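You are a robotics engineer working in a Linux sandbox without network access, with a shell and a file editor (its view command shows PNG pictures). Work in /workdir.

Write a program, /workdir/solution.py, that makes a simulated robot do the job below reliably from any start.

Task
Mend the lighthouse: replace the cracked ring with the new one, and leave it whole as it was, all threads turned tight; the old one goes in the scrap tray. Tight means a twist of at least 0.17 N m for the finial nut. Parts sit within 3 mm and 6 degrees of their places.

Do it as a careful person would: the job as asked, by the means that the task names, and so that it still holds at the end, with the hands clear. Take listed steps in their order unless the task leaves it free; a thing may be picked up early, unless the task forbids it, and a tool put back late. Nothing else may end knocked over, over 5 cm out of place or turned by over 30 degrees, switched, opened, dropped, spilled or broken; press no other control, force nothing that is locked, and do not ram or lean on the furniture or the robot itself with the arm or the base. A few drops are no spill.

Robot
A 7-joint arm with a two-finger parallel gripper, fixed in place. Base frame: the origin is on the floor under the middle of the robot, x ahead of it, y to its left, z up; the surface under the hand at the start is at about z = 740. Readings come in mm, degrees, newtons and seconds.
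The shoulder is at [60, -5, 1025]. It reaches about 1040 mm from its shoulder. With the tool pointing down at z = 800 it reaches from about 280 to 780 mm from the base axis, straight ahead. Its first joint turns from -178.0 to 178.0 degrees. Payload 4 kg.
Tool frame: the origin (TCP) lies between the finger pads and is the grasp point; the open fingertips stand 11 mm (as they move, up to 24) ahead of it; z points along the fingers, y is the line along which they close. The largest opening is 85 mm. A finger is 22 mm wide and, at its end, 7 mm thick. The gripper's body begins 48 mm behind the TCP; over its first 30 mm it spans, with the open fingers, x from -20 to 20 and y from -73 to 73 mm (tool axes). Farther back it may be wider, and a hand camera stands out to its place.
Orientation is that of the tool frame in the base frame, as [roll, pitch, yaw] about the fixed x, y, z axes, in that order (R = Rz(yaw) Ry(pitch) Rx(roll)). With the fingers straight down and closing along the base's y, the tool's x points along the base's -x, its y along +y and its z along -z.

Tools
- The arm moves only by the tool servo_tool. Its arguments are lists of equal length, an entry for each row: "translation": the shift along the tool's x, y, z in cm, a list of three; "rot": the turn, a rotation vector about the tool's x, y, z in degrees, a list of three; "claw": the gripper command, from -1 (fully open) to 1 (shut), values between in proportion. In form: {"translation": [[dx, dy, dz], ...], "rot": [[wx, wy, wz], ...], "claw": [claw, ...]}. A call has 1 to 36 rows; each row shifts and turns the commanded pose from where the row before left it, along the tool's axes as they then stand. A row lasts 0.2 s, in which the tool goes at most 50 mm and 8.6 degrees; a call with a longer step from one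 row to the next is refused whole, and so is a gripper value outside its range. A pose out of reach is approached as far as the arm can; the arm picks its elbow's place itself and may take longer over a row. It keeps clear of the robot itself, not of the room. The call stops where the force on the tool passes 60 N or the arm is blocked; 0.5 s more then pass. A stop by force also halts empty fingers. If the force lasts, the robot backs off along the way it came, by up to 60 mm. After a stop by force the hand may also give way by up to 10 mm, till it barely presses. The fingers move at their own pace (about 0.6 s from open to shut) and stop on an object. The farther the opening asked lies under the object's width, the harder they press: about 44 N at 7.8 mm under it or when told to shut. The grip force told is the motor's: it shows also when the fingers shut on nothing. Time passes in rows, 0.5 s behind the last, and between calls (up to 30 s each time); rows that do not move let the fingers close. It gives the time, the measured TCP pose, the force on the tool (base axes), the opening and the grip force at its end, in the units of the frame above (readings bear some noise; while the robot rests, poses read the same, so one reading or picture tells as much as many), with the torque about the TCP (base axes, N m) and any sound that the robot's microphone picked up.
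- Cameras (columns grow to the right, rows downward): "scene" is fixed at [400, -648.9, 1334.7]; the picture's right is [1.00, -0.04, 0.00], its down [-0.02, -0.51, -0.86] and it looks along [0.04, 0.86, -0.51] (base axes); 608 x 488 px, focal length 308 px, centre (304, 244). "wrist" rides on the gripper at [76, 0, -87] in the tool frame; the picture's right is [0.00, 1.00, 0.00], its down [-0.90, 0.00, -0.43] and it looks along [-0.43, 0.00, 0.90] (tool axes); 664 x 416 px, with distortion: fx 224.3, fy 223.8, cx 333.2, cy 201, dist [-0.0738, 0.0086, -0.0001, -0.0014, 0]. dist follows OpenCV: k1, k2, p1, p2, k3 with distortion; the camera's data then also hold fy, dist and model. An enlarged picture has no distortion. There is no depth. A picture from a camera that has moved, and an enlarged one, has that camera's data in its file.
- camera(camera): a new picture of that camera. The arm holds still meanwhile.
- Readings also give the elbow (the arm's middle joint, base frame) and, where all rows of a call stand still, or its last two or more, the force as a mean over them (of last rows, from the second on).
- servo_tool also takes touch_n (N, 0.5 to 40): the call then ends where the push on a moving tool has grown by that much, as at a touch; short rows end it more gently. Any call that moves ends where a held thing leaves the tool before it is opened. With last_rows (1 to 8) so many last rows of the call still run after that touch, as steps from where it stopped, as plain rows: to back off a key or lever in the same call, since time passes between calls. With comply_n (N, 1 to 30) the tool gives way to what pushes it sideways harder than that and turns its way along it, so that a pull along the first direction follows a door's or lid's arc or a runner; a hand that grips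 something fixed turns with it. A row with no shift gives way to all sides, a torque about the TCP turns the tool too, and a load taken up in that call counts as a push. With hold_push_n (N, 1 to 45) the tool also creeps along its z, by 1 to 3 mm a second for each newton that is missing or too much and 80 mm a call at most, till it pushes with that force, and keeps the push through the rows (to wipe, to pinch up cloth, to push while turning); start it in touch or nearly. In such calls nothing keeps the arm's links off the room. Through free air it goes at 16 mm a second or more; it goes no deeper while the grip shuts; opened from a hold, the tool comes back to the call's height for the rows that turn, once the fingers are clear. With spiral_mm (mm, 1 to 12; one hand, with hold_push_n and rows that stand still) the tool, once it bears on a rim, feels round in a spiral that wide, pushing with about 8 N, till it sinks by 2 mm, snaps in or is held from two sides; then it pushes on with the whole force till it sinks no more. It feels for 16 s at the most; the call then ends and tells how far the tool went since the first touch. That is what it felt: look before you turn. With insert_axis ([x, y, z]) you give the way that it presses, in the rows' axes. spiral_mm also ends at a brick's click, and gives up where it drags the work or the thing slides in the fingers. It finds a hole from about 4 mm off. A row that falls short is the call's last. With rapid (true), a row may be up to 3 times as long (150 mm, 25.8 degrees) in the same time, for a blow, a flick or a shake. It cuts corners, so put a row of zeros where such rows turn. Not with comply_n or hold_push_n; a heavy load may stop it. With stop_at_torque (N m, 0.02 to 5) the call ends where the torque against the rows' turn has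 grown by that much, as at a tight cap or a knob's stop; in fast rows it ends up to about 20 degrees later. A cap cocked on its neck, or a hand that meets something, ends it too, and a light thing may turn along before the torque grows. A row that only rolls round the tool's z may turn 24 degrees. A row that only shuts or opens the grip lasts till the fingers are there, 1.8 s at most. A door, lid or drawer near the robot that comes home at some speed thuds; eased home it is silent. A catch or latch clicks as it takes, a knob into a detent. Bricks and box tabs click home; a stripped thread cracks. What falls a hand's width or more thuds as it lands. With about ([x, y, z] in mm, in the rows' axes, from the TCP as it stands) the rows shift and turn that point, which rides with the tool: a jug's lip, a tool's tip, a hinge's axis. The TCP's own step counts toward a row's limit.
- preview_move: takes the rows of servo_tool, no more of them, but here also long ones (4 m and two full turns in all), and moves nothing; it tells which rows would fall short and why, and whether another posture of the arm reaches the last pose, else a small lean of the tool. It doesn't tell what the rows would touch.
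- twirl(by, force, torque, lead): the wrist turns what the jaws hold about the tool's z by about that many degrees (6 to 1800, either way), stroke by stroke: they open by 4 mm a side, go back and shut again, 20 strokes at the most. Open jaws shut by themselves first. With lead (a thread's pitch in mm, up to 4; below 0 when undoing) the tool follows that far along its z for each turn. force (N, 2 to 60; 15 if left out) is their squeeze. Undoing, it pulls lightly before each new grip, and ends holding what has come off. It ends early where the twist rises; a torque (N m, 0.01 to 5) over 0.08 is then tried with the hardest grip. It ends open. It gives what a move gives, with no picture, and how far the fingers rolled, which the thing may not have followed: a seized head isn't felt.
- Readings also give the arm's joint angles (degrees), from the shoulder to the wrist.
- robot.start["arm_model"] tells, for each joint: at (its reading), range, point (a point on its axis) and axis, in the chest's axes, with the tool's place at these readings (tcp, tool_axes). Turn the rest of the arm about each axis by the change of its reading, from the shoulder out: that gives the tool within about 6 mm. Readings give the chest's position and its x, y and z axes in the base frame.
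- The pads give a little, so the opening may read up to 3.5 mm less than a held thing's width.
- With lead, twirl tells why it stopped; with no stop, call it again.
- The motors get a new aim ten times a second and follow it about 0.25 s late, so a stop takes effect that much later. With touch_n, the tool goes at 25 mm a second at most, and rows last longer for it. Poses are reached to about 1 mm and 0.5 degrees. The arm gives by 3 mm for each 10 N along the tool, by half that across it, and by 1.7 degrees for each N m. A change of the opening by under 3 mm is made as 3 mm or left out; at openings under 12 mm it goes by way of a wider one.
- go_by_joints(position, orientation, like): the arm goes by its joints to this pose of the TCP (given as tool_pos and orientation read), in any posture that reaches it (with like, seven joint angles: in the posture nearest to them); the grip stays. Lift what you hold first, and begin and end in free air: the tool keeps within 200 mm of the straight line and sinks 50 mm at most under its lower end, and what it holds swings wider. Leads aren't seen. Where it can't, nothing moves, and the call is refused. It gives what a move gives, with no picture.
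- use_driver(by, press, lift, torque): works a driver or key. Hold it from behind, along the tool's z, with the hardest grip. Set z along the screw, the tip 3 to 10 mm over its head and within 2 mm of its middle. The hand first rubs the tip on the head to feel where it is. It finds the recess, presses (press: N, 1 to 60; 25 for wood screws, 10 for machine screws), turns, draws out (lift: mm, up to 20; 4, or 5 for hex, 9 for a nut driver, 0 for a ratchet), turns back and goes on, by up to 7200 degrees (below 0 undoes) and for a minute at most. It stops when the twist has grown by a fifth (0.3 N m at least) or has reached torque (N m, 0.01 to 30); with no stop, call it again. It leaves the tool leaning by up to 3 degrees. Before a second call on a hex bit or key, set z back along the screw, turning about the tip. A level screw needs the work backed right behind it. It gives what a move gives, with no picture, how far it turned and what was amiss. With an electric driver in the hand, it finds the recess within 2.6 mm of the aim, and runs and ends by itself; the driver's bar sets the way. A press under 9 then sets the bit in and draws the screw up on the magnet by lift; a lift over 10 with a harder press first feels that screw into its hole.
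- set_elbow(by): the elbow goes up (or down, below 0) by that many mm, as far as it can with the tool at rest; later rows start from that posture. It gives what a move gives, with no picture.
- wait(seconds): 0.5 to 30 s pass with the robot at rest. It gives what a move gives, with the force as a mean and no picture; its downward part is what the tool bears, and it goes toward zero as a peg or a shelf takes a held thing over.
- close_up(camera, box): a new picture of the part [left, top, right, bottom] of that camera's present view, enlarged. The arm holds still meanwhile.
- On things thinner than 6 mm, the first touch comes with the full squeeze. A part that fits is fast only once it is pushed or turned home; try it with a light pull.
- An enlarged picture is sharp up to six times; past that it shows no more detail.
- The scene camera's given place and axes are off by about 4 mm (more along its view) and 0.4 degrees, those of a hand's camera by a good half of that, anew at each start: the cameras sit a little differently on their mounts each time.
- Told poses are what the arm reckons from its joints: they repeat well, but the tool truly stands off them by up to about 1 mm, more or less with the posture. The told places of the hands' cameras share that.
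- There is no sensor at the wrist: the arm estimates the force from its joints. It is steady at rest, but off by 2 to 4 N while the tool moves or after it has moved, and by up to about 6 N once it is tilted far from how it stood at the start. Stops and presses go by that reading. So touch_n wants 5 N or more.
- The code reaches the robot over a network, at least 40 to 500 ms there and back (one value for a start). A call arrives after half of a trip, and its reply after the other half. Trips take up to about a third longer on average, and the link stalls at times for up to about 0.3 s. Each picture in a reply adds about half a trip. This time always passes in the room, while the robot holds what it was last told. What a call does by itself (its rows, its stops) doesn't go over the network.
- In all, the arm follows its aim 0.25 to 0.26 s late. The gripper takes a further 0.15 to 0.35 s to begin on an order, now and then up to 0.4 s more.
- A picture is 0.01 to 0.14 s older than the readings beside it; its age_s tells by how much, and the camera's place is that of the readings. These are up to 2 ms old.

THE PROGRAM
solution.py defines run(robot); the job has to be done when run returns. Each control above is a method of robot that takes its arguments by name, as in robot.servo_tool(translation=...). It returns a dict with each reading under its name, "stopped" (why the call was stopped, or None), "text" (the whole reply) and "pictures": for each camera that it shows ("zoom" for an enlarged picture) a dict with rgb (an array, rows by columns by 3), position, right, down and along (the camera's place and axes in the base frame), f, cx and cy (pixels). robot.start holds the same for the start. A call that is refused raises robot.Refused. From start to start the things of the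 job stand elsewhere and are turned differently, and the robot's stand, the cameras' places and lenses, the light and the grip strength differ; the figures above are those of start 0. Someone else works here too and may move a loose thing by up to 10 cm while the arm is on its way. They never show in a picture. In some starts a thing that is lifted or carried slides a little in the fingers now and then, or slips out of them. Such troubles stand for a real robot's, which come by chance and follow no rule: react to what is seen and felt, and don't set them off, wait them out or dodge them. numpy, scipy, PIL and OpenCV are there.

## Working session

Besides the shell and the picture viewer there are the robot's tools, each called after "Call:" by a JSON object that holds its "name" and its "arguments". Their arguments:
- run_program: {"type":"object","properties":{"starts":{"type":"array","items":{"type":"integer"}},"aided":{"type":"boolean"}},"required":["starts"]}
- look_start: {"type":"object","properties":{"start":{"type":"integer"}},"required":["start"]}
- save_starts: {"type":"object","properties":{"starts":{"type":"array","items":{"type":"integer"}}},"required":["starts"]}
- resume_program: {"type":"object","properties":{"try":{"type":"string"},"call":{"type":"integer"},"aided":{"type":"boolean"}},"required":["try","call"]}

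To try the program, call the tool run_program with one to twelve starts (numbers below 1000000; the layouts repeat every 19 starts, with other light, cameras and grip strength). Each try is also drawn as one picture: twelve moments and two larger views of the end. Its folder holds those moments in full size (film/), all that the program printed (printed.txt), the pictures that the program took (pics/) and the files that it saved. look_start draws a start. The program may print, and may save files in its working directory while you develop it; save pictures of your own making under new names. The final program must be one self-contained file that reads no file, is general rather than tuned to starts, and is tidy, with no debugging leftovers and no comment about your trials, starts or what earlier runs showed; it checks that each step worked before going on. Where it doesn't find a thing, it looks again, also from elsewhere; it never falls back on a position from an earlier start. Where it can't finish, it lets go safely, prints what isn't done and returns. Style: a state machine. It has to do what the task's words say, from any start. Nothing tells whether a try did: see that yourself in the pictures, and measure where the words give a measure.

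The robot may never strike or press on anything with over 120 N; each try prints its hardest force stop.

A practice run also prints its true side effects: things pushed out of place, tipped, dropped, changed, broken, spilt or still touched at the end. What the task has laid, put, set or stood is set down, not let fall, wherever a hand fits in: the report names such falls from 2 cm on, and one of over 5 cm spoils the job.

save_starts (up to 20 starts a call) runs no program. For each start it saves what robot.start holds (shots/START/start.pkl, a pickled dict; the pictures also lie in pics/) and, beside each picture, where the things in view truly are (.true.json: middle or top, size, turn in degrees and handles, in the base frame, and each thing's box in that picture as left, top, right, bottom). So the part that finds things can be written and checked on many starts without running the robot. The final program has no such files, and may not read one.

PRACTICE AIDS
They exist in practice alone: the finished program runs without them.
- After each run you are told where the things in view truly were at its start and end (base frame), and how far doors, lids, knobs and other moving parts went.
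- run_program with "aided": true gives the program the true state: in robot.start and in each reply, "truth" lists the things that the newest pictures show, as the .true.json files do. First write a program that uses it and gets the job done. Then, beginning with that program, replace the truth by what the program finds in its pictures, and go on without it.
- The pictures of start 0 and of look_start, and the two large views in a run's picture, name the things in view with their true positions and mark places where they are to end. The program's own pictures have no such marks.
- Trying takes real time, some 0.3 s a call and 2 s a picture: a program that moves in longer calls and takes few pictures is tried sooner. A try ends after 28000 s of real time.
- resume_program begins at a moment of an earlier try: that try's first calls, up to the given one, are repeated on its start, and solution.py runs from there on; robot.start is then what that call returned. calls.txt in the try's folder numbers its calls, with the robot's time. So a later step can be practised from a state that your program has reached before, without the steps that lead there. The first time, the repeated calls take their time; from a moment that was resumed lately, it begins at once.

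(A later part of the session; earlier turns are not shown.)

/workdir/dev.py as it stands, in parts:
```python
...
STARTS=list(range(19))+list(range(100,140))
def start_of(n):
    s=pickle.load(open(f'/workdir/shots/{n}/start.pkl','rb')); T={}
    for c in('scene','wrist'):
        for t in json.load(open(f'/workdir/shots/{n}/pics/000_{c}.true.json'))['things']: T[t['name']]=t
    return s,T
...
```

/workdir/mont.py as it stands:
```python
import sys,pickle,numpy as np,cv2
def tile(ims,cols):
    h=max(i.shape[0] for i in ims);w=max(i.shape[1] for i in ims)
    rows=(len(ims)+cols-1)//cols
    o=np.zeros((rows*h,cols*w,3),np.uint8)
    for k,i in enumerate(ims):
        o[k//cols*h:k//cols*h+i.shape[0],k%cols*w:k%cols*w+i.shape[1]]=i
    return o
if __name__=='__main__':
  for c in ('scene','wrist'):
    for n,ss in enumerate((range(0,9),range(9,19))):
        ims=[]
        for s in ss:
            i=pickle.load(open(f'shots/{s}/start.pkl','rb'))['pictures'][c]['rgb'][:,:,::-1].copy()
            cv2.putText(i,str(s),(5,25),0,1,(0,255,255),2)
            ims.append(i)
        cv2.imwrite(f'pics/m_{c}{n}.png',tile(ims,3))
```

Call:
{"name": "run_program", "arguments": {"starts": [0,1,2,3,4,5,6,8,10,13,15,17], "aided": true}}

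```text
start 0: the program ran to its end; ended at 938 s after 389 calls; force stops 0; side effects: none; picture: runs/016_start0/film.png
truly, at the start (base frame, mm): tower foot middle [650.0, 266.0, 783.0], turned -90.0 degrees; wide band middle [650.0, 266.0, 809.0], turned -90.0 degrees; ring middle [510.0, 65.0, 753.0], turned -142.0 degrees; narrow band middle [650.0, 266.0, 861.0], turned -90.0 degrees; lamp gallery middle [650.0, 266.0, 889.0], turned -90.0 degrees; lantern glass middle [650.0, 266.0, 897.0], turned -90.0 degrees; lantern roof middle [650.0, 266.0, 920.0], turned -90.0 degrees; finial nut middle [650.0, 266.0, 942.0], turned -90.0 degrees; cracked ring middle [650.0, 266.0, 835.0], turned -90.0 degrees; scrap tray top [576.0, 441.0, 744.0], turned -81.0 degrees
truly, at the end (base frame, mm): tower foot middle [651.0, 267.0, 783.0], turned -90.0 degrees; wide band middle [652.0, 266.0, 809.0], turned -88.0 degrees; ring middle [651.0, 267.0, 835.0], turned 36.0 degrees; narrow band middle [650.0, 266.0, 861.0], turned -91.0 degrees; lamp gallery middle [650.0, 266.0, 889.0], turned -120.0 degrees; lantern glass middle [651.0, 266.0, 897.0], turned -120.0 degrees; lantern roof middle [651.0, 267.0, 920.0], turned -90.0 degrees; finial nut middle [651.0, 267.0, 942.0], turned 10.0 degrees; cracked ring middle [579.0, 440.0, 757.0], turned 141.0 degrees; scrap tray top [576.0, 441.0, 744.0], turned -81.0 degrees; scrap tray middle [576.0, 441.0, 751.0], turned -81.0 degrees; rock base middle [651.0, 251.0, 839.0], turned -90.0 degrees
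The new ring is in, the nut is tight, and the cracked ring is in the scrap tray.
END t=937.4 calls 389

start 1: the program ran to its end; ended at 1036 s after 438 calls; force stops 0; side effects: none; picture: runs/016_start1/film.png
truly, at the start (base frame, mm): tower foot middle [550.0, 216.0, 783.0], turned -90.0 degrees; wide band middle [550.0, 216.0, 809.0], turned -90.0 degrees; ring middle [575.0, -101.0, 753.0], turned 63.0 degrees; narrow band middle [550.0, 216.0, 861.0], turned -90.0 degrees; lamp gallery middle [550.0, 216.0, 889.0], turned -90.0 degrees; lantern glass middle [550.0, 216.0, 897.0], turned -90.0 degrees; lantern roof middle [550.0, 216.0, 920.0], turned -90.0 degrees; finial nut middle [550.0, 216.0, 942.0], turned -90.0 degrees; cracked ring middle [550.0, 216.0, 835.0], turned -90.0 degrees; scrap tray top [556.0, 395.0, 744.0], turned -68.0 degrees; rock base middle [550.0, 200.0, 839.0], turned -90.0 degrees; scrap tray middle [556.0, 395.0, 751.0], turned -68.0 degrees
truly, at the end (base frame, mm): tower foot middle [550.0, 217.0, 783.0], turned -90.0 degrees; wide band middle [550.0, 217.0, 809.0], turned -90.0 degrees; ring middle [551.0, 217.0, 835.0], turned -87.0 degrees; narrow band middle [549.0, 217.0, 861.0], turned -89.0 degrees; lamp gallery middle [551.0, 217.0, 889.0], turned -90.0 degrees; lantern glass middle [550.0, 217.0, 897.0], turned -90.0 degrees; lantern roof middle [550.0, 217.0, 920.0], turned -91.0 degrees; finial nut middle [550.0, 217.0, 942.0], turned 92.0 degrees; cracked ring middle [557.0, 393.0, 757.0], turned 156.0 degrees; scrap tray top [556.0, 395.0, 744.0], turned -68.0 degrees; scrap tray middle [556.0, 395.0, 751.0], turned -68.0 degrees; rock base middle [550.0, 201.0, 839.0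], turned -90.0 degrees
pick_up, finial nut: it slipped out of the fingers
The new ring is in, the nut is tight, and the cracked ring is in the scrap tray.
END t=1035.3 calls 438

start 2: the program ran to its end; ended at 940 s after 385 calls; force stops 0; side effects: none; picture: runs/016_start2/film.png
truly, at the start (base frame, mm): tower foot middle [550.0, 266.0, 783.0], turned -90.0 degrees; wide band middle [550.0, 266.0, 809.0], turned -90.0 degrees; ring middle [540.0, 62.0, 753.0], turned -115.0 degrees; narrow band middle [550.0, 266.0, 861.0], turned -90.0 degrees; lamp gallery middle [550.0, 266.0, 889.0], turned -90.0 degrees; lantern glass middle [550.0, 266.0, 897.0], turned -90.0 degrees; lantern roof middle [550.0, 266.0, 920.0], turned -90.0 degrees; finial nut middle [550.0, 266.0, 942.0], turned -90.0 degrees; cracked ring middle [550.0, 266.0, 835.0], turned -90.0 degrees; scrap tray top [563.0, 457.0, 744.0], turned -114.0 degrees; rock base middle [550.0, 250.0, 839.0], turned -90.0 degrees; scrap tray middle [563.0, 457.0, 751.0], turned -114.0 degrees
truly, at the end (base frame, mm): tower foot middle [550.0, 266.0, 783.0], turned -90.0 degrees; wide band middle [550.0, 266.0, 809.0], turned -90.0 degrees; ring middle [551.0, 267.0, 835.0], turned -119.0 degrees; narrow band middle [550.0, 267.0, 861.0], turned -90.0 degrees; lamp gallery middle [551.0, 266.0, 889.0], turned -90.0 degrees; lantern glass middle [551.0, 266.0, 897.0], turned -90.0 degrees; lantern roof middle [550.0, 266.0, 920.0], turned -100.0 degrees; finial nut middle [550.0, 267.0, 942.0], turned 2.0 degrees; cracked ring middle [564.0, 457.0, 757.0], turned -63.0 degrees; scrap tray top [563.0, 457.0, 744.0], turned -114.0 degrees; scrap tray middle [563.0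, 457.0, 751.0], turned -114.0 degrees; rock base middle [550.0, 251.0, 839.0], turned -90.0 degrees
The new ring is in, the nut is tight, and the cracked ring is in the scrap tray.
END t=939.4 calls 385

start 3: the program ran to its end; ended at 1062 s after 402 calls; force stops 0; side effects: none; picture: runs/016_start3/film.png
truly, at the start (base frame, mm): tower foot middle [550.0, 116.0, 783.0], turned -90.0 degrees; wide band middle [550.0, 116.0, 809.0], turned -90.0 degrees; ring middle [585.0, -91.0, 753.0], turned 138.0 degrees; narrow band middle [550.0, 116.0, 861.0], turned -90.0 degrees; lamp gallery middle [550.0, 116.0, 889.0], turned -90.0 degrees; lantern glass middle [550.0, 116.0, 897.0], turned -90.0 degrees; lantern roof middle [550.0, 116.0, 920.0], turned -90.0 degrees; finial nut middle [550.0, 116.0, 942.0], turned -90.0 degrees; cracked ring middle [550.0, 116.0, 835.0], turned -90.0 degrees; scrap tray top [553.0, 349.0, 744.0], turned -125.0 degrees
truly, at the end (base frame, mm): tower foot middle [551.0, 117.0, 783.0], turned -90.0 degrees; wide band middle [551.0, 117.0, 809.0], turned -90.0 degrees; ring middle [551.0, 118.0, 835.0], turned 147.0 degrees; narrow band middle [551.0, 117.0, 861.0], turned -89.0 degrees; lamp gallery middle [551.0, 117.0, 889.0], turned -90.0 degrees; lantern glass middle [550.0, 117.0, 897.0], turned -91.0 degrees; lantern roof middle [550.0, 117.0, 920.0], turned -92.0 degrees; finial nut middle [550.0, 118.0, 942.0], turned 12.0 degrees; cracked ring middle [553.0, 351.0, 757.0], turned -73.0 degrees; scrap tray top [553.0, 349.0, 744.0], turned -125.0 degrees; scrap tray middle [553.0, 349.0, 751.0], turned -125.0 degrees; rock base middle [550.0, 102.0, 839.0], turned -90.0 degrees
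lift_off, lantern roof: it slipped out of the fingers
The new ring is in, the nut is tight, and the cracked ring is in the scrap tray.
END t=1060.2 calls 402

start 4: the program ran to its end; ended at 990 s after 397 calls; force stops 0; side effects: none; picture: runs/016_start4/film.png
truly, at the start (base frame, mm): tower foot middle [550.0, 316.0, 783.0], turned -90.0 degrees; wide band middle [550.0, 316.0, 809.0], turned -90.0 degrees; ring middle [549.0, 98.0, 753.0], turned 144.0 degrees; narrow band middle [550.0, 316.0, 861.0], turned -90.0 degrees; lamp gallery middle [550.0, 316.0, 889.0], turned -90.0 degrees; lantern glass middle [550.0, 316.0, 897.0], turned -90.0 degrees; lantern roof middle [550.0, 316.0, 920.0], turned -90.0 degrees; finial nut middle [550.0, 316.0, 942.0], turned -90.0 degrees; cracked ring middle [550.0, 316.0, 835.0], turned -90.0 degrees; scrap tray top [518.0, 523.0, 744.0], turned -61.0 degrees; rock base middle [550.0, 300.0, 839.0], turned -90.0 degrees
truly, at the end (base frame, mm): tower foot middle [550.0, 317.0, 783.0], turned -90.0 degrees; wide band middle [551.0, 317.0, 809.0], turned -90.0 degrees; ring middle [551.0, 317.0, 835.0], turned -69.0 degrees; narrow band middle [551.0, 317.0, 861.0], turned -111.0 degrees; lamp gallery middle [551.0, 316.0, 889.0], turned -90.0 degrees; lantern glass middle [551.0, 316.0, 897.0], turned -90.0 degrees; lantern roof middle [551.0, 316.0, 920.0], turned -110.0 degrees; finial nut middle [550.0, 317.0, 942.0], turned 94.0 degrees; cracked ring middle [519.0, 521.0, 757.0], turned 160.0 degrees; scrap tray top [518.0, 523.0, 744.0], turned -61.0 degrees; scrap tray middle [518.0, 523.0, 751.0], turned -61.0 degrees; rock base middle [550.0, 301.0, 839.0], turned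 -90.0 degrees
The new ring is in, the nut is tight, and the cracked ring is in the scrap tray.
END t=989.1 calls 397

start 5: the program ran to its end; ended at 42 s after 37 calls; force stops 0; side effects: none; picture: runs/016_start5/film.png
truly, at the start (base frame, mm): tower foot middle [600.0, 216.0, 783.0], turned -90.0 degrees; wide band middle [600.0, 216.0, 809.0], turned -90.0 degrees; ring middle [726.0, 5.0, 753.0], turned -50.0 degrees; narrow band middle [600.0, 216.0, 861.0], turned -90.0 degrees; lamp gallery middle [600.0, 216.0, 889.0], turned -90.0 degrees; lantern glass middle [600.0, 216.0, 897.0], turned -90.0 degrees; lantern roof middle [600.0, 216.0, 920.0], turned -90.0 degrees; finial nut middle [600.0, 216.0, 942.0], turned -90.0 degrees; cracked ring middle [600.0, 216.0, 835.0], turned -90.0 degrees; scrap tray top [684.0, 383.0, 744.0], turned -79.0 degrees
truly, at the end (base frame, mm): tower foot middle [600.0, 216.0, 783.0], turned -90.0 degrees; wide band middle [600.0, 216.0, 809.0], turned -90.0 degrees; ring middle [726.0, 5.0, 753.0], turned -50.0 degrees; narrow band middle [600.0, 216.0, 861.0], turned -90.0 degrees; lamp gallery middle [600.0, 216.0, 889.0], turned -90.0 degrees; lantern glass middle [600.0, 216.0, 897.0], turned -90.0 degrees; lantern roof middle [600.0, 216.0, 920.0], turned -90.0 degrees; finial nut middle [600.0, 216.0, 942.0], turned -90.0 degrees; cracked ring middle [600.0, 216.0, 835.0], turned -90.0 degrees; scrap tray top [684.0, 383.0, 744.0], turned -79.0 degrees; rock base middle [600.0, 200.0, 839.0], turned -90.0 degrees; scrap tray middle [684.0, 383.0, 751.0], turned -79.0 degrees
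find_tray, tower: the hand fell short of its pose
find_tray, tower: the hand fell short of its pose
find_tray, tower: the hand fell short of its pose
find_tray, tower: the hand fell short of its pose
find_tray, tower: the hand fell short of its pose
Not done: the new ring is not on the tower; the cracked ring is not in the scrap tray; the nut is not known to be tight.
END t=42.4 calls 37

start 6: the program ran to its end; ended at 1176 s after 434 calls; force stops 0; side effects: none; picture: runs/016_start6/film.png
truly, at the start (base frame, mm): tower foot middle [600.0, 166.0, 783.0], turned -90.0 degrees; wide band middle [600.0, 166.0, 809.0], turned -90.0 degrees; ring middle [533.0, -41.0, 753.0], turned -139.0 degrees; narrow band middle [600.0, 166.0, 861.0], turned -90.0 degrees; lamp gallery middle [600.0, 166.0, 889.0], turned -90.0 degrees; lantern glass middle [600.0, 166.0, 897.0], turned -90.0 degrees; lantern roof middle [600.0, 166.0, 920.0], turned -90.0 degrees; finial nut middle [600.0, 166.0, 942.0], turned -90.0 degrees; cracked ring middle [600.0, 166.0, 835.0], turned -90.0 degrees; scrap tray top [489.0, 339.0, 744.0], turned -86.0 degrees
truly, at the end (base frame, mm): tower foot middle [600.0, 167.0, 783.0], turned -90.0 degrees; wide band middle [601.0, 167.0, 809.0], turned -90.0 degrees; ring middle [601.0, 167.0, 835.0], turned -142.0 degrees; narrow band middle [600.0, 167.0, 861.0], turned -100.0 degrees; lamp gallery middle [600.0, 167.0, 889.0], turned -78.0 degrees; lantern glass middle [600.0, 168.0, 897.0], turned -65.0 degrees; lantern roof middle [600.0, 168.0, 920.0], turned -90.0 degrees; finial nut middle [600.0, 167.0, 942.0], turned 17.0 degrees; cracked ring middle [488.0, 339.0, 757.0], turned -33.0 degrees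; scrap tray top [489.0, 339.0, 744.0], turned -86.0 degrees; scrap tray middle [489.0, 339.0, 751.0], turned -86.0 degrees; rock base middle [600.0, 151.0, 839.0], turned -90.0 degrees
find_tray, tower: the hand fell short of its pose
find_tray, tower: the hand fell short of its pose
find_tray, tower: the hand fell short of its pose
find_tray, tower: the hand fell short of its pose
lift_off, lamp gallery: it slipped out of the fingers
start_nut, finial nut: it does not meet the rod
The new ring is in, the nut is tight, and the cracked ring is in the scrap tray.
END t=1172.9 calls 434

start 8: the program ran to its end; ended at 1296 s after 489 calls; force stops 0; side effects: none; picture: runs/016_start8/film.png
truly, at the start (base frame, mm): tower foot middle [266.0, -550.0, 783.0], turned 180.0 degrees; wide band middle [266.0, -550.0, 809.0], turned 180.0 degrees; ring middle [58.0, -608.0, 753.0], turned 178.0 degrees; narrow band middle [266.0, -550.0, 861.0], turned 180.0 degrees; lamp gallery middle [266.0, -550.0, 889.0], turned 180.0 degrees; lantern glass middle [266.0, -550.0, 897.0], turned 180.0 degrees; lantern roof middle [266.0, -550.0, 920.0], turned 180.0 degrees; cracked ring middle [266.0, -550.0, 835.0], turned 180.0 degrees; scrap tray top [449.0, -557.0, 744.0], turned -171.0 degrees
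truly, at the end (base frame, mm): tower foot middle [267.0, -550.0, 783.0], turned -180.0 degrees; wide band middle [267.0, -551.0, 809.0], turned -180.0 degrees; ring middle [266.0, -550.0, 835.0], turned -58.0 degrees; narrow band middle [267.0, -551.0, 861.0], turned -169.0 degrees; lamp gallery middle [266.0, -550.0, 889.0], turned 179.0 degrees; lantern glass middle [266.0, -550.0, 897.0], turned 180.0 degrees; lantern roof middle [266.0, -550.0, 920.0], turned -34.0 degrees; finial nut middle [267.0, -550.0, 942.0], turned 158.0 degrees; cracked ring middle [448.0, -559.0, 757.0], turned 69.0 degrees; scrap tray top [449.0, -557.0, 744.0], turned -171.0 degrees; scrap tray middle [449.0, -557.0, 751.0], turned -171.0 degrees; rock base middle [251.0, -550.0, 839.0], turned -180.0 degrees
set_aside, finial nut: it slipped out of the fingers
set_aside, finial nut: it slipped out of the fingers
find, finial nut: it is not in view
The new ring is in, the nut is tight, and the cracked ring is in the scrap tray.
END t=1294.0 calls 489

start 10: the program ran to its end; ended at 1186 s after 515 calls; force stops 0; side effects: none; picture: runs/016_start10/film.png
truly, at the start (base frame, mm): tower foot middle [600.0, 116.0, 783.0], turned -90.0 degrees; wide band middle [600.0, 116.0, 809.0], turned -90.0 degrees; ring middle [544.0, -140.0, 753.0], turned -92.0 degrees; narrow band middle [600.0, 116.0, 861.0], turned -90.0 degrees; lamp gallery middle [600.0, 116.0, 889.0], turned -90.0 degrees; lantern glass middle [600.0, 116.0, 897.0], turned -90.0 degrees; lantern roof middle [600.0, 116.0, 920.0], turned -90.0 degrees; finial nut middle [600.0, 116.0, 942.0], turned -90.0 degrees; cracked ring middle [600.0, 116.0, 835.0], turned -90.0 degrees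; scrap tray top [534.0, 301.0, 744.0], turned -94.0 degrees
truly, at the end (base frame, mm): tower foot middle [600.0, 117.0, 783.0], turned -90.0 degrees; wide band middle [600.0, 117.0, 809.0], turned -90.0 degrees; ring middle [599.0, 117.0, 835.0], turned -79.0 degrees; narrow band middle [599.0, 117.0, 861.0], turned -90.0 degrees; lamp gallery middle [600.0, 117.0, 889.0], turned -111.0 degrees; lantern glass middle [599.0, 117.0, 897.0], turned -111.0 degrees; lantern roof middle [599.0, 117.0, 920.0], turned -110.0 degrees; finial nut middle [600.0, 117.0, 942.0], turned -75.0 degrees; cracked ring middle [534.0, 301.0, 757.0], turned -35.0 degrees; scrap tray top [534.0, 301.0, 744.0], turned -94.0 degrees; scrap tray middle [534.0, 301.0, 751.0], turned -94.0 degrees; rock base middle [600.0, 101.0, 839.0], turned -90.0 degrees
pick_up, lantern roof: it is no longer where it was
start_nut, finial nut: it slipped out of the fingers
find, finial nut: it is not in view
The new ring is in, the nut is tight, and the cracked ring is in the scrap tray.
END t=1185.2 calls 515

start 13: the program ran to its end; ended at 1058 s after 397 calls; force stops 0; side effects: none; picture: runs/016_start13/film.png
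truly, at the start (base frame, mm): tower foot middle [650.0, 216.0, 783.0], turned -90.0 degrees; wide band middle [650.0, 216.0, 809.0], turned -90.0 degrees; ring middle [722.0, 23.0, 753.0], turned -87.0 degrees; narrow band middle [650.0, 216.0, 861.0], turned -90.0 degrees; lamp gallery middle [650.0, 216.0, 889.0], turned -90.0 degrees; lantern glass middle [650.0, 216.0, 897.0], turned -90.0 degrees; lantern roof middle [650.0, 216.0, 920.0], turned -90.0 degrees; finial nut middle [650.0, 216.0, 942.0], turned -90.0 degrees; cracked ring middle [650.0, 216.0, 835.0], turned -90.0 degrees; scrap tray top [658.0, 395.0, 744.0], turned -102.0 degrees
truly, at the end (base frame, mm): tower foot middle [650.0, 216.0, 783.0], turned -90.0 degrees; wide band middle [650.0, 216.0, 809.0], turned -90.0 degrees; ring middle [649.0, 216.0, 835.0], turned 31.0 degrees; narrow band middle [651.0, 216.0, 861.0], turned -78.0 degrees; lamp gallery middle [650.0, 216.0, 889.0], turned 60.0 degrees; lantern glass middle [651.0, 216.0, 897.0], turned 60.0 degrees; lantern roof middle [650.0, 216.0, 920.0], turned -90.0 degrees; finial nut middle [650.0, 217.0, 942.0], turned 58.0 degrees; cracked ring middle [658.0, 395.0, 757.0], turned 149.0 degrees; scrap tray top [658.0, 395.0, 744.0], turned -102.0 degrees; scrap tray middle [658.0, 395.0, 751.0], turned -102.0 degrees; rock base middle [650.0, 201.0, 839.0], turned -90.0 degrees
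calibrate, tower: the hand fell short of its pose
The new ring is in, the nut is tight, and the cracked ring is in the scrap tray.
END t=1056.1 calls 397

start 15: the program ran to its end; ended at 976 s after 388 calls; force stops 0; side effects: none; picture: runs/016_start15/film.png
truly, at the start (base frame, mm): tower foot middle [550.0, 166.0, 783.0], turned -90.0 degrees; wide band middle [550.0, 166.0, 809.0], turned -90.0 degrees; ring middle [690.0, 46.0, 753.0], turned -9.0 degrees; narrow band middle [550.0, 166.0, 861.0], turned -90.0 degrees; lamp gallery middle [550.0, 166.0, 889.0], turned -90.0 degrees; lantern glass middle [550.0, 166.0, 897.0], turned -90.0 degrees; lantern roof middle [550.0, 166.0, 920.0], turned -90.0 degrees; finial nut middle [550.0, 166.0, 942.0], turned -90.0 degrees; cracked ring middle [550.0, 166.0, 835.0], turned -90.0 degrees; scrap tray top [566.0, 397.0, 744.0], turned -90.0 degrees; rock base middle [550.0, 150.0, 839.0], turned -90.0 degrees
truly, at the end (base frame, mm): tower foot middle [550.0, 167.0, 783.0], turned -90.0 degrees; wide band middle [550.0, 167.0, 809.0], turned -90.0 degrees; ring middle [549.0, 168.0, 835.0], turned 10.0 degrees; narrow band middle [550.0, 167.0, 861.0], turned -90.0 degrees; lamp gallery middle [550.0, 167.0, 889.0], turned -81.0 degrees; lantern glass middle [550.0, 166.0, 897.0], turned -80.0 degrees; lantern roof middle [551.0, 167.0, 920.0], turned -89.0 degrees; finial nut middle [550.0, 167.0, 942.0], turned 18.0 degrees; cracked ring middle [567.0, 400.0, 757.0], turned -46.0 degrees; scrap tray top [566.0, 397.0, 744.0], turned -90.0 degrees; scrap tray middle [566.0, 397.0, 751.0], turned -90.0 degrees; rock base middle [550.0, 151.0, 839.0], turned -90.0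 degrees
The new ring is in, the nut is tight, and the cracked ring is in the scrap tray.
END t=975.0 calls 388

start 17: the program ran to its end; ended at 1159 s after 483 calls; force stops 0; side effects: none; picture: runs/016_start17/film.png
truly, at the start (base frame, mm): tower foot middle [600.0, 116.0, 783.0], turned -90.0 degrees; wide band middle [600.0, 116.0, 809.0], turned -90.0 degrees; ring middle [516.0, -67.0, 753.0], turned -152.0 degrees; narrow band middle [600.0, 116.0, 861.0], turned -90.0 degrees; lamp gallery middle [600.0, 116.0, 889.0], turned -90.0 degrees; lantern glass middle [600.0, 116.0, 897.0], turned -90.0 degrees; lantern roof middle [600.0, 116.0, 920.0], turned -90.0 degrees; finial nut middle [600.0, 116.0, 942.0], turned -90.0 degrees; cracked ring middle [600.0, 116.0, 835.0], turned -90.0 degrees; scrap tray top [595.0, 282.0, 744.0], turned -79.0 degrees; rock base middle [600.0, 100.0, 839.0], turned -90.0 degrees
truly, at the end (base frame, mm): tower foot middle [600.0, 117.0, 783.0], turned -90.0 degrees; wide band middle [600.0, 117.0, 809.0], turned -90.0 degrees; ring middle [600.0, 117.0, 835.0], turned 14.0 degrees; narrow band middle [601.0, 117.0, 861.0], turned -90.0 degrees; lamp gallery middle [600.0, 116.0, 889.0], turned -91.0 degrees; lantern glass middle [600.0, 116.0, 897.0], turned -90.0 degrees; lantern roof middle [600.0, 117.0, 920.0], turned -90.0 degrees; finial nut middle [600.0, 117.0, 942.0], turned 5.0 degrees; cracked ring middle [596.0, 283.0, 757.0], turned 161.0 degrees; scrap tray top [595.0, 282.0, 744.0], turned -79.0 degrees; scrap tray middle [595.0, 282.0, 751.0], turned -79.0 degrees; rock base middle [600.0, 101.0, 839.0], turned -90.0 degrees
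thread, new ring: it does not show on its seat
find, new ring: it is not in view
The new ring is in, the nut is tight, and the cracked ring is in the scrap tray.
END t=1157.9 calls 483
```

```bash
cd /workdir; cut -c1-200 runs/016_start5/log.txt | head -30; echo ----6; cut -c1-200 runs/016_start6/log.txt | head -22;  echo ----13; cut -c1-200 runs/016_start13/log.txt | head -12; sed -n 18,40p runs/016_start5/calls.txt | cut -c1-200
```

```text
== [0] t=0.0 survey None  stack 6
      [2] set_elbow t=6.3 tcp [604.2, 172.6, 1069.3] w 85.2 F [-1.2, -0.2, 0.5]: out of reach, approached as far as the arm can: row 1
      [2] set_elbow [604.2, 172.6, 1069.3] [166.4, -45.0, 120.7, 53.4, 26.6, 92.8, 66.6] -> [173.3, -39.3, 143.7, 53.3, 10.3, 90.1, 76.4] [323.9, -14.0, 1353.1]
   [4] fit crown sup 1.00 col 1.00 foot [604.77 217.53 912.27] moved [-0.33  0.05  2.27] 
== [4] t=7.1 calibrate None  stack 6
      [8] set_elbow t=10.8 tcp [604.5, 217.9, 1015.3] w 85.2 F [0.8, -1.1, 0.8]: out of reach, approached as far as the arm can: row 1
      [8] set_elbow [604.5, 217.9, 1015.3] [175.5, -54.8, 106.1, 54.5, 52.7, 98.9, 93.8] -> [175.5, -54.7, 106.2, 54.5, 52.5, 98.9, 93.7] [400.0, -13.0, 1272.9]
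      [13] set_elbow t=17.5 tcp [604.2, 217.4, 1014.7] w 85.2 F [0.1, 1.3, 1.8]: out of reach, approached as far as the arm can: row 1
      [13] set_elbow [604.2, 217.4, 1014.7] [146.1, -58.9, 96.9, 77.5, 28.6, 64.4, 52.1] -> [166.6, -36.7, 156.2, 76.7, -27.0, 65.6, 92.7] [306.8, -41.1, 1364.0]
      [18] set_elbow t=22.4 tcp [605.5, 217.1, 1015.0] w 85.2 F [-1.2, -0.2, -1.2]: out of reach, approached as far as the arm can: row 1
      [18] set_elbow [605.5, 217.1, 1015.0] [175.3, -53.8, 108.3, 54.8, 50.4, 97.5, -25.4] -> [175.4, -53.8, 108.5, 54.8, 50.4, 97.5, -25.2] [396.1, -12.9, 1278.2]
      [23] set_elbow t=28.6 tcp [605.1, 217.8, 1014.5] w 85.2 F [-0.6, -0.4, -0.4]: out of reach, approached as far as the arm can: row 1
      [23] set_elbow [605.1, 217.8, 1014.5] [175.2, -54.1, 107.5, 55.1, 51.3, 97.7, -145.6] -> [175.2, -54.1, 107.5, 55.1, 51.2, 97.7, -145.4] [397.0, -15.0, 1276.0]
   [26] calibrate ((array([600.58, 217.06, 910.03]), array([-2.31,  0.68,  1.47,  0.25, -0.42, -0.11]), 0.9872509960159362), [600.0, 216.0, 920.0])
== [26] t=29.4 find_tray None  stack 6
      [27] servo_tool t=32.2 tcp [602.3, 219.9, 1019.8] w 85.2 F [-0.8, 0.9, 1.1]: out of reach, approached as far as the arm can: row 1 (row 1: joint 1 
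      [28] servo_tool t=33.0 tcp [602.5, 218.9, 1023.8] w 85.2 F [-0.9, -0.7, -0.7]: out of reach, approached as far as the arm can: row 1 (row 1: joint 1 
find_tray, tower: the hand fell short of its pose
== [28] t=33.0 find_tray None  stack 6
      [29] servo_tool t=34.4 tcp [602.5, 218.7, 1024.8] w 85.2 F [-0.3, -0.3, 0.0]: out of reach, approached as far as the arm can: row 1 (row 1: joint 1 
      [30] servo_tool t=35.2 tcp [602.5, 217.8, 1030.6] w 85.2 F [0.5, 0.7, -1.3]: out of reach, approached as far as the arm can: row 1 (row 1: joint 1 
find_tray, tower: the hand fell short of its pose
== [30] t=35.2 find_tray None  stack 6
      [31] servo_tool t=36.5 tcp [602.4, 217.6, 1030.7] w 85.2 F [0.8, 0.4, -1.5]: out of reach, approached as far as the arm can: row 1 (row 1: joint 1 
      [32] servo_tool t=37.3 tcp [602.7, 216.7, 1036.1] w 85.2 F [1.8, -1.7, -0.6]: out of reach, approached as far as the arm can: row 1 (row 1: joint 1 
find_tray, tower: the hand fell short of its pose
== [32] t=37.3 find_tray None  stack 6
      [33] servo_tool t=38.6 tcp [602.6, 216.8, 1036.9] w 85.2 F [0.2, -0.2, -0.7]: out of reach, approached as far as the arm can: row 1 (row 1: joint 1 
      [34] servo_tool t=39.4 tcp [603.2, 215.2, 1041.3] w 85.2 F [-1.2, -0.8, -1.7]: out of reach, approached as far as the arm can: row 1 (row 1: joint 1 
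find_tray, tower: the hand fell short of its pose
----6
== [0] t=0.0 survey None  stack 6
      [2] set_elbow t=7.1 tcp [607.2, 108.8, 1069.4] w 85.2 F [-0.1, 1.4, 0.5]: out of reach, approached as far as the arm can: row 1
      [2] set_elbow [607.2, 108.8, 1069.4] [159.3, -42.1, 124.5, 56.9, 22.3, 90.8, 68.3] -> [171.0, -35.5, 156.3, 56.5, 1.5, 88.6, 81.6] [302.0, -21.1, 1368.9]
   [4] fit crown sup 0.99 col 0.94 foot [601.65 164.87 914.98] moved [ 0.65 -0.21  4.98] 
== [4] t=8.2 calibrate None  stack 6
      [8] set_elbow t=14.6 tcp [601.6, 163.8, 1014.8] w 85.2 F [0.3, -0.3, 0.8]: out of reach, approached as far as the arm can: row 1
      [8] set_elbow [601.6, 163.8, 1014.8] [173.3, -43.4, 131.0, 60.9, 31.5, 87.7, 102.6] -> [175.0, -42.0, 136.2, 60.9, 27.9, 86.5, 104.7] [338.9, -8.0, 1339.9]
      [13] set_elbow t=22.1 tcp [601.3, 165.1, 1014.6] w 85.2 F [-0.9, 1.8, 2.1]: out of reach, approached as far as the arm can: row 1
      [13] set_elbow [601.3, 165.1, 1014.6] [146.1, -40.5, 128.8, 82.7, -8.4, 58.0, 79.0] -> [157.6, -34.4, 152.2, 82.3, -26.6, 62.4, 93.0] [284.1, -73.7, 1374.0]
      [18] set_elbow t=29.2 tcp [601.8, 165.3, 1015.2] w 85.2 F [-0.4, 1.2, 1.6]: out of reach, approached as far as the arm can: row 1
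      [18] set_elbow [601.8, 165.3, 1015.2] [175.1, -42.0, 136.8, 60.6, 27.0, 86.5, -15.0] -> [175.2, -42.0, 136.9, 60.6, 27.0, 86.5, -14.8] [337.9, -7.1, 1340.7]
      [23] set_elbow t=37.8 tcp [601.4, 164.2, 1015.2] w 85.2 F [0.0, 0.9, 0.6]: out of reach, approached as far as the arm can: row 1
      [23] set_elbow [601.4, 164.2, 1015.2] [175.4, -42.1, 136.6, 60.6, 27.8, 86.8, -135.4] -> [175.4, -42.1, 136.6, 60.5, 27.8, 86.9, -135.2] [339.0, -6.0, 1340.0]
   [26] calibrate ((array([600.4 , 165.37, 910.73]), array([ 1.07, -1.5 ,  2.63, -0.1 , -0.56,  0.11]), 0.9879518072289156), [600.0, 166.0, 920.0])
== [26] t=39.0 find_tray None  stack 6
      [27] servo_tool t=44.1 tcp [581.3, 197.1, 1049.4] w 85.2 F [-0.1, -0.3, 1.2]: out of reach, approached as far as the arm can: row 5 (row 5: joint 1 
      [28] servo_tool t=45.3 tcp [581.3, 196.2, 1055.1] w 85.2 F [-0.3, -0.5, -0.5]: out of reach, approached as far as the arm can: row 1 (row 1: joint 1 
find_tray, tower: the hand fell short of its pose
== [28] t=45.3 find_tray None  stack 6
      [29] servo_tool t=47.0 tcp [581.1, 197.0, 1056.1] w 85.2 F [0.2, -0.8, -1.1]: out of reach, approached as far as the arm can: row 1 (row 1: joint 1 
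      [30] servo_tool t=48.3 tcp [580.4, 195.6, 1065.1] w 85.2 F [0.3, -0.8, -0.2]: out of reach, approached as far as the arm can: row 1 (row 1: joint 1 
find_tray, tower: the hand fell short of its pose
----13
== [0] t=0.0 survey None  stack 6
      [2] set_elbow t=6.9 tcp [639.2, 151.0, 1069.1] w 85.2 F [-0.8, 0.2, 0.6]: out of reach, approached as far as the arm can: row 1
      [2] set_elbow [639.2, 151.0, 1069.1] [169.4, -40.4, 137.9, 53.5, 17.0, 85.5, 46.8] -> [172.1, -39.0, 145.4, 53.4, 11.7, 85.0, 49.9] [321.9, -19.0, 1354.1]
   [4] fit crown sup 0.99 col 0.94 foot [647.7  213.59 909.14] moved [-0.2   0.31 -0.86] 
== [4] t=7.8 calibrate None  stack 6
      [7] servo_tool t=12.1 tcp [644.3, 190.2, 1034.5] w 85.2 F [-0.6, -0.3, 1.8]: out of reach, approached as far as the arm can: row 8 (row 8: joint 1 
      [8] servo_tool t=13.1 tcp [644.7, 189.3, 1038.9] w 85.2 F [-0.7, -0.7, 1.7]: out of reach, approached as far as the arm can: row 1 (row 1: joint 1 
calibrate, tower: the hand fell short of its pose
== [8] t=13.1 survey None  stack 6
      [9] go_by_joints [293.5, 306.1, 1139.5] [175.7, -61.8, 90.8, 39.3, 66.1, 109.8, 73.9] -> [52.5, -11.2, 0.5, 106.5, -0.6, 54.9, 1.3] [15.1, -68.1, 1437.9]
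   [13] fit crown sup 1.00 col 1.00 foot [646.7  216.28 909.85] moved [ 0.8   0.99 -0.15] 
== [13] t=25.7 calibrate None  stack 6
18 22.4 s set_elbow
19 23.1 s servo_tool
20 23.2 s close_up
21 23.4 s camera
22 27.7 s servo_tool
23 28.6 s set_elbow
24 29.4 s servo_tool
25 29.5 s close_up
26 29.6 s camera
27 32.2 s servo_tool
28 33.0 s servo_tool
29 34.4 s servo_tool
30 35.2 s servo_tool
31 36.5 s servo_tool
32 37.3 s servo_tool
33 38.6 s servo_tool
34 39.4 s servo_tool
35 40.8 s servo_tool
36 41.5 s servo_tool
37 42.4 s servo_tool
```

```bash
cd /workdir && grep -h "set_elbow\|go_by_joints" runs/016_*/log.txt | cut -c1-200 | head -30; grep -c "set_elbow" runs/016_*/log.txt | tr '\n' ' '; grep -c "go_by_joints" runs/016_*/log.txt | tr '\n' ' '
```

```text
      [11] set_elbow t=13.8 tcp [649.9, 264.3, 1015.6] w 85.1 F [-1.0, 3.2, 0.5]: out of reach, approached as far as the arm can: row 1
      [11] set_elbow [649.9, 264.3, 1015.6] [-5.5, 46.1, -27.6, 60.0, -19.5, 68.9, 82.4] -> [-2.4, 45.0, -20.4, 60.0, -25.2, 70.3, 85.6] [355.2, -17.8, 1323.9]
      [20] set_elbow t=24.0 tcp [649.7, 264.9, 1014.5] w 85.1 F [-0.2, -0.3, -1.4]: out of reach, approached as far as the arm can: row 1
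      [20] set_elbow [649.7, 264.9, 1014.5] [30.4, 52.7, 26.1, 30.8, -20.9, 98.5, -112.7] -> [27.2, 52.4, 13.2, 30.1, -10.7, 97.9, -115.9] [359.9, 148.1, 1281.0]
      [69] set_elbow t=313.5 tcp [494.3, 265.1, 982.1] w 24.8 F [-0.5, -0.6, -1.7]: out of reach, approached as far as the arm can: row 1
      [69] set_elbow [494.3, 265.1, 982.1] [13.9, 33.0, -29.7, 77.8, 16.5, 73.2, 127.5] -> [19.8, 31.5, -19.4, 77.6, 10.5, 72.6, 132.4] [267.0, 69.0, 1384.1]
      [91] set_elbow t=342.4 tcp [499.0, 166.8, 980.7] w 44.0 F [0.7, 2.0, 0.5]: out of reach, approached as far as the arm can: row 1
      [91] set_elbow [499.0, 166.8, 980.7] [-10.3, 43.8, -24.5, 70.3, -16.0, 89.8, 124.0] -> [-6.2, 42.7, -16.3, 70.4, -20.6, 91.3, 127.8] [341.9, -35.9, 1334.9]
      [151] set_elbow t=435.0 tcp [572.7, 445.5, 821.0] w 48.8 F [-0.8, -1.9, -2.3]: out of reach, approached as far as the arm can: row 1
      [151] set_elbow [572.7, 445.5, 821.0] [74.5, 73.7, 54.7, 48.4, -13.2, 70.2, -86.8] -> [65.1, 67.7, 22.5, 47.8, 19.3, 70.8, -101.8] [229.0, 351.1, 1183.0]
      [164] set_elbow t=454.6 tcp [510.1, 69.9, 822.1] w 65.5 F [1.6, -2.3, -0.9]: out of reach, approached as far as the arm can: row 1
      [164] set_elbow [510.1, 69.9, 822.1] [49.1, 52.7, 32.4, 90.4, 11.2, 60.3, -122.7] -> [39.8, 49.9, 16.1, 90.0, 24.3, 63.5, -133.9] [312.0, 202.1, 1294.9]
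      [175] set_elbow t=475.9 tcp [650.2, 211.9, 983.1] w 48.1 F [-1.9, 1.8, -0.4]: out of reach, approached as far as the arm can: row 1
      [175] set_elbow [650.2, 211.9, 983.1] [-25.8, 67.9, -84.3, 63.8, 35.7, 71.1, 55.9] -> [-2.8, 44.8, -8.8, 64.7, -35.0, 71.9, 97.9] [355.1, -20.0, 1324.0]
      [198] set_elbow t=505.9 tcp [453.4, 370.0, 975.5] w 60.7 F [0.9, 0.0, 1.3]: out of reach, approached as far as the arm can: row 1
      [198] set_elbow [453.4, 370.0, 975.5] [15.8, 48.8, -20.5, 60.2, -20.3, 88.8, 115.6] -> [19.8, 47.6, -11.1, 60.6, -26.5, 90.5, 119.5] [353.1, 100.1, 1309.0]
      [19] set_elbow t=23.3 tcp [550.4, 215.7, 1015.3] w 85.1 F [-1.2, 0.6, 0.6]: out of reach, approached as far as the arm can: row 1
      [19] set_elbow [550.4, 215.7, 1015.3] [44.7, 35.6, 40.3, 68.6, -22.2, 83.2, -103.1] -> [29.0, 32.4, 9.8, 67.9, -5.3, 80.0, -115.5] [261.0, 105.0, 1379.0]
      [38] set_elbow t=48.4 tcp [379.3, -218.0, 1083.0] w 65.1 F [0.5, -0.2, 1.2]: out of reach, approached as far as the arm can: row 1
      [38] set_elbow [379.3, -218.0, 1083.0] [-15.0, 10.5, 24.2, 88.7, -4.3, 81.8, -20.6] -> [-14.8, 10.5, 24.1, 88.7, -4.1, 81.8, -20.8] [134.9, -26.0, 1438.0]
      [72] set_elbow t=318.2 tcp [394.6, 216.2, 982.1] w 24.9 F [-0.2, -1.0, -1.4]: out of reach, approached as far as the arm can: row 1
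      [72] set_elbow [394.6, 216.2, 982.1] [-1.2, 22.3, -46.5, 98.9, 17.5, 66.3, 123.2] -> [5.8, 19.8, -35.9, 99.0, 12.5, 65.3, 128.2] [199.2, 6.9, 1422.1]
      [83] set_elbow t=336.3 tcp [549.5, 211.9, 982.0] w 58.7 F [-0.8, 0.7, 2.0]: out of reach, approached as far as the arm can: row 1
      [83] set_elbow [549.5, 211.9, 982.0] [-14.9, 34.3, -27.2, 88.9, -28.1, 57.4, 96.8] -> [-8.9, 32.6, -17.2, 89.2, -34.5, 59.9, 101.7] [282.0, -40.8, 1380.0]
      [93] set_elbow t=350.2 tcp [397.2, 304.3, 980.3] w 44.0 F [1.1, -1.3, 1.2]: out of reach, approached as far as the arm can: row 1
      [93] set_elbow [397.2, 304.3, 980.3] [-0.3, 27.5, -24.4, 100.3, -32.9, 60.0, 110.2] -> [9.2, 25.7, -10.4, 100.8, -39.1, 63.6, 115.8] [240.1, 24.1, 1404.1]
      [160] set_elbow t=453.3 tcp [550.0, 397.6, 831.3] w 48.0 F [0.0, -0.2, -2.5]: out of reach, approached as far as the arm can: row 1
      [160] set_elbow [550.0, 397.6, 831.3] [87.6, 66.4, 63.7, 83.3, -27.0, 40.9, -57.0] -> [63.7, 51.8, 12.8, 82.1, 41.6, 45.2, -106.9] [212.0, 293.9, 1284.0]
      [174] set_elbow t=476.5 tcp [578.2, -93.9, 977.0] w 64.9 F [-0.7, -1.7, 0.3]: out of reach, approached as far as the arm can: row 1
      [174] set_elbow [578.2, -93.9, 977.0] [17.9, 50.5, 26.9, 56.7, 13.8, 95.2, -118.1] -> [12.8, 49.4, 14.5, 56.3, 21.7, 96.8, -123.3] [374.1, 65.9, 1298.1]
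runs/016_start0/log.txt:16 runs/016_start1/log.txt:22 runs/016_start10/log.txt:20 runs/016_start13/log.txt:24 runs/016_start15/log.txt:14 runs/016_start17/log.txt:40 runs/016_start2/log.txt:6 runs/016_start3/log.txt:18 runs/016_start4/log.txt:14 runs/016_start5/log.txt:10 runs/016_start6/log.txt:18 runs/016_start8/log.txt:30 runs/016_start0/log.txt:0 runs/016_start1/log.txt:0 runs/016_start10/log.txt:0 runs/016_start13/log.txt:1 runs/016_start15/log.txt:0 runs/016_start17/log.txt:0 runs/016_start2/log.txt:0 runs/016_start3/log.txt:0 runs/016_start4/log.txt:0 runs/016_start5/log.txt:0 runs/016_start6/log.txt:1 runs/016_start8/log.txt:0 
```

```bash
cd /workdir && python - <<'EOF'
from dev import *
for n in STARTS[:30]:
    s,T=start_of(n); print(n,np.round(s['joint angles']).astype(int).tolist(),np.round(s['tool_pos']).astype(int).tolist(),end=' | ')
EOF
echo; f() { cut -c1-190 runs/016_start$1/log.txt | grep -v "set_elbow\|fingers rolled" | awk "/$2/{p=1} p" | head -$3; }; echo ---6; f 6 "lift_off lamp gallery" 14; f 6 "pick_up finial" 26
```

```text
0 [1, 10, -32, 76, 5, 95, 148] [392, 166, 1159] | 1 [13, 14, -23, 79, 5, 88, 145] [412, 204, 1114] | 2 [49, 14, 2, 80, 0, 86, 133] [340, 310, 1101] | 3 [60, 4, -2, 83, 0, 93, 118] [221, 304, 1151] | 4 [-7, 18, -44, 84, 12, 83, 143] [427, 170, 1081] | 5 [105, -33, 65, 85, 31, 107, 146] [374, -44, 1167] | 6 [113, -26, 72, 89, 25, 98, 140] [374, 43, 1146] | 7 [135, -30, 86, 79, 30, 102, 136] [430, 81, 1153] | 8 [-115, 12, 2, 86, 0, 82, -64] [-114, -358, 1084] | 9 [18, 8, 44, 87, -6, 88, -154] [407, -118, 1117] | 10 [1, 13, 30, 76, -6, 92, -151] [435, -150, 1138] | 11 [-54, 31, -90, 81, 31, 98, 149] [437, -8, 1127] | 12 [111, -27, 70, 87, 26, 102, 142] [376, 24, 1160] | 13 [114, -11, 81, 81, 11, 100, 150] [363, 100, 1188] | 14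 [50, 3, -1, 89, 0, 88, 130] [273, 259, 1126] | 15 [19, 2, -12, 86, 0, 93, 150] [339, 163, 1152] | 16 [122, -17, 78, 81, 17, 102, 139] [360, 112, 1189] | 17 [-28, 21, -62, 76, 19, 93, 149] [450, 92, 1128] | 18 [58, 15, 7, 80, -2, 86, 128] [311, 339, 1098] | 100 [12, 13, 33, 86, -7, 83, -158] [450, -93, 1088] | 101 [15, 2, -12, 84, 0, 95, 153] [346, 147, 1162] | 102 [40, 18, 0, 71, 0, 91, 140] [403, 288, 1120] | 103 [-88, 8, 1, 87, 0, 85, -91] [70, -370, 1104] | 104 [-4, 18, -39, 75, 11, 91, 147] [444, 161, 1124] | 105 [-4, 14, 36, 85, -8, 83, -140] [410, -209, 1085] | 106 [30, 9, -12, 86, 2, 86, 138] [348, 240, 1107] | 107 [4, 21, -34, 62, 12, 100, 147] [464, 179, 1165] | 108 [-26, 21, -62, 78, 19, 91, 146] [447, 107, 1120] | 109 [-12, 1, 9, 80, 0, 99, -159] [359, -112, 1183] | 110 [64, 4, 0, 86, 0, 90, 116] [210, 312, 1136] | 
---6
== [123] t=436.7 lift_off lamp gallery  stack 4
   [128] see lamp gallery ok sup 0.99 col 1.00 foot [600.17 165.93 872.89] moved [-0.22  0.56 -1.84] err [ 0.3 -0.  -0.6] lean 0.4/0
      [134] servo_tool t=458.8 tcp [599.2, 162.3, 978.6] w 46.5 F [0.2, 3.0, 3.0]: stopped in row 17: the held thing left the tool; the commanded pose is
lift_off, lamp gallery: it slipped out of the fingers
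== [134] t=458.8 find lamp gallery  stack 2
   [138] see lamp gallery ok sup 0.97 col 0.97 foot [600.65 166.42 873.09] moved [ 0.25  1.05 -1.64] err [-0.3  0.4 -0.4] lean 0.3/0
   [139] see lantern glass ok sup 0.99 col 1.00 foot [601.26 167.12 881.88] moved [ 0.86  1.74 -2.85] err [ 0.3  0.1 -2.1] lean 0.3/0
== [139] t=462.5 lift_off lamp gallery  stack 4
   [143] see lamp gallery ok sup 0.99 col 0.88 foot [600.81 166.16 873.14] moved [ 0.41  0.79 -1.59] err [-0.1  0.2 -0.4] lean 0.4/0
== [147] t=478.9 set_aside lamp gallery  stack 2
   plan set the lamp gallery down cost 5 (array([640.16, -33.94, 765.12]), 'heading 87 tilt 39')
      [151] servo_tool t=489.3 tcp [639.8, -33.6, 765.4] w 56.8 F [-1.3, 0.5, 3.4]: stopped in row 13: the force on the tool changed by as much as was ask
   [154] see lamp gallery ok sup 0.76 col 1.00 foot [640.38 -28.77 740.73] moved [ 0.33  0.5  -0.  ] err [0.4 0.2 1.2] lean 0.0/0
== [155] t=492.6 lift_off narrow band  stack 2
== [327] t=803.0 pick_up finial nut  stack 5
   plan take the finial nut cost 1 (array([442.64, 166.23, 767.63]), 'heading 123 tilt -0')
   [331] see finial nut ok sup 0.98 col 0.60 foot [443.33 166.54 740.73] moved [ 0.69  0.31 -0.  ] err [-0.7  0.5  0.7] lean 0.0/0
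== [336] t=821.8 start_nut finial nut  stack 5
   [340] see finial nut ok sup 1.00 col 0.80 foot [595.36 129.35 955.88] moved [ 0.47 -0.42 -2.46] err [ 0.4 -0.8 -2.1] lean 0.7/0
   [341] fit rod sup 0.97 col 1.00 foot [600.74 166.42 930.73] moved [-0.05  0.07 -0.  ] 
start_nut, finial nut: it does not meet the rod
== [347] t=838.2 start_nut finial nut  stack 5
   [350] see finial nut ok sup 1.00 col 0.80 foot [595.31 130.78 957.72] moved [-0.22 -0.06  0.14] err [ 0.3 -0.4 -2.3] lean 0.9/0
   [351] fit rod sup 0.96 col 1.00 foot [600.64 166.51 930.73] moved [-0.1   0.09 -0.  ] 
      [357] servo_tool t=851.3 tcp [605.1, 166.8, 966.4] w 24.8 F [0.0, 1.8, 3.5]: stopped in row 5: the force on the tool changed by as much as was aske
      [362] servo_tool t=858.1 tcp [600.1, 166.8, 964.1] w 24.8 F [0.2, 1.3, 3.2]: stopped in row 4: the force on the tool changed by as much as was aske
== [365] t=864.7 tighten finial nut  stack 6
   [368] see finial nut ok sup 1.00 col 0.82 foot [599.89 165.82 934.1 ] moved [-0.75 -0.69  3.37] err [-0.1 -0.2 -1.9] lean 0.0/0
   [378] see finial nut ok sup 1.00 col 0.78 foot [600.71 166.47 931.47] moved [ 0.07 -0.04  0.73] err [ 0.7  0.5 -2.5] lean 0.0/0
   [383] see finial nut ok sup 1.00 col 0.78 foot [600.68 166.62 929.65] moved [ 0.04  0.11 -1.09] err [ 0.7 -0.4 -2.4] lean 0.0/0
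   [393] see finial nut ok sup 0.99 col 0.81 foot [600.56 166.72 927.58] moved [-0.09  0.21 -3.15] err [ 0.6 -0.3 -2.4] lean 0.0/0
   [403] see finial nut ok sup 0.99 col 0.87 foot [600.06 165.69 927.8 ] moved [-0.58 -0.82 -2.94] err [ 0.1 -1.3 -2.2] lean 0.0/0
   [413] see finial nut ok sup 0.99 col 0.82 foot [600.   165.82 927.68] moved [-0.64 -0.7  -3.05] err [ 0.  -1.2 -2.3] lean 0.0/0
== [423] t=1158.3 inspect finial nut  stack 6
   [429] fit crown sup 0.98 col 0.99 foot [600.49 167.39 907.83] moved [-0.16  0.87 -2.9 ] 
   [432] tray_in ((array([490.4 , 340.37, 740.73]), np.float64(0.0), 0.7582184672355652), None)
   [433] tray_in ((array([490.4 , 340.37, 740.73]), np.float64(0.0), 0.744125485420227), None)
   [434] see cracked ring ok sup 0.73 col 0.95 foot [488.21 338.99 744.62] moved [ 0.71  0.43 -0.11] err [0.2 0.  0.6] lean 0.1/0
The new ring is in, the nut is tight, and the cracked ring is in the scrap tray.
END t=1172.9 calls 434
```

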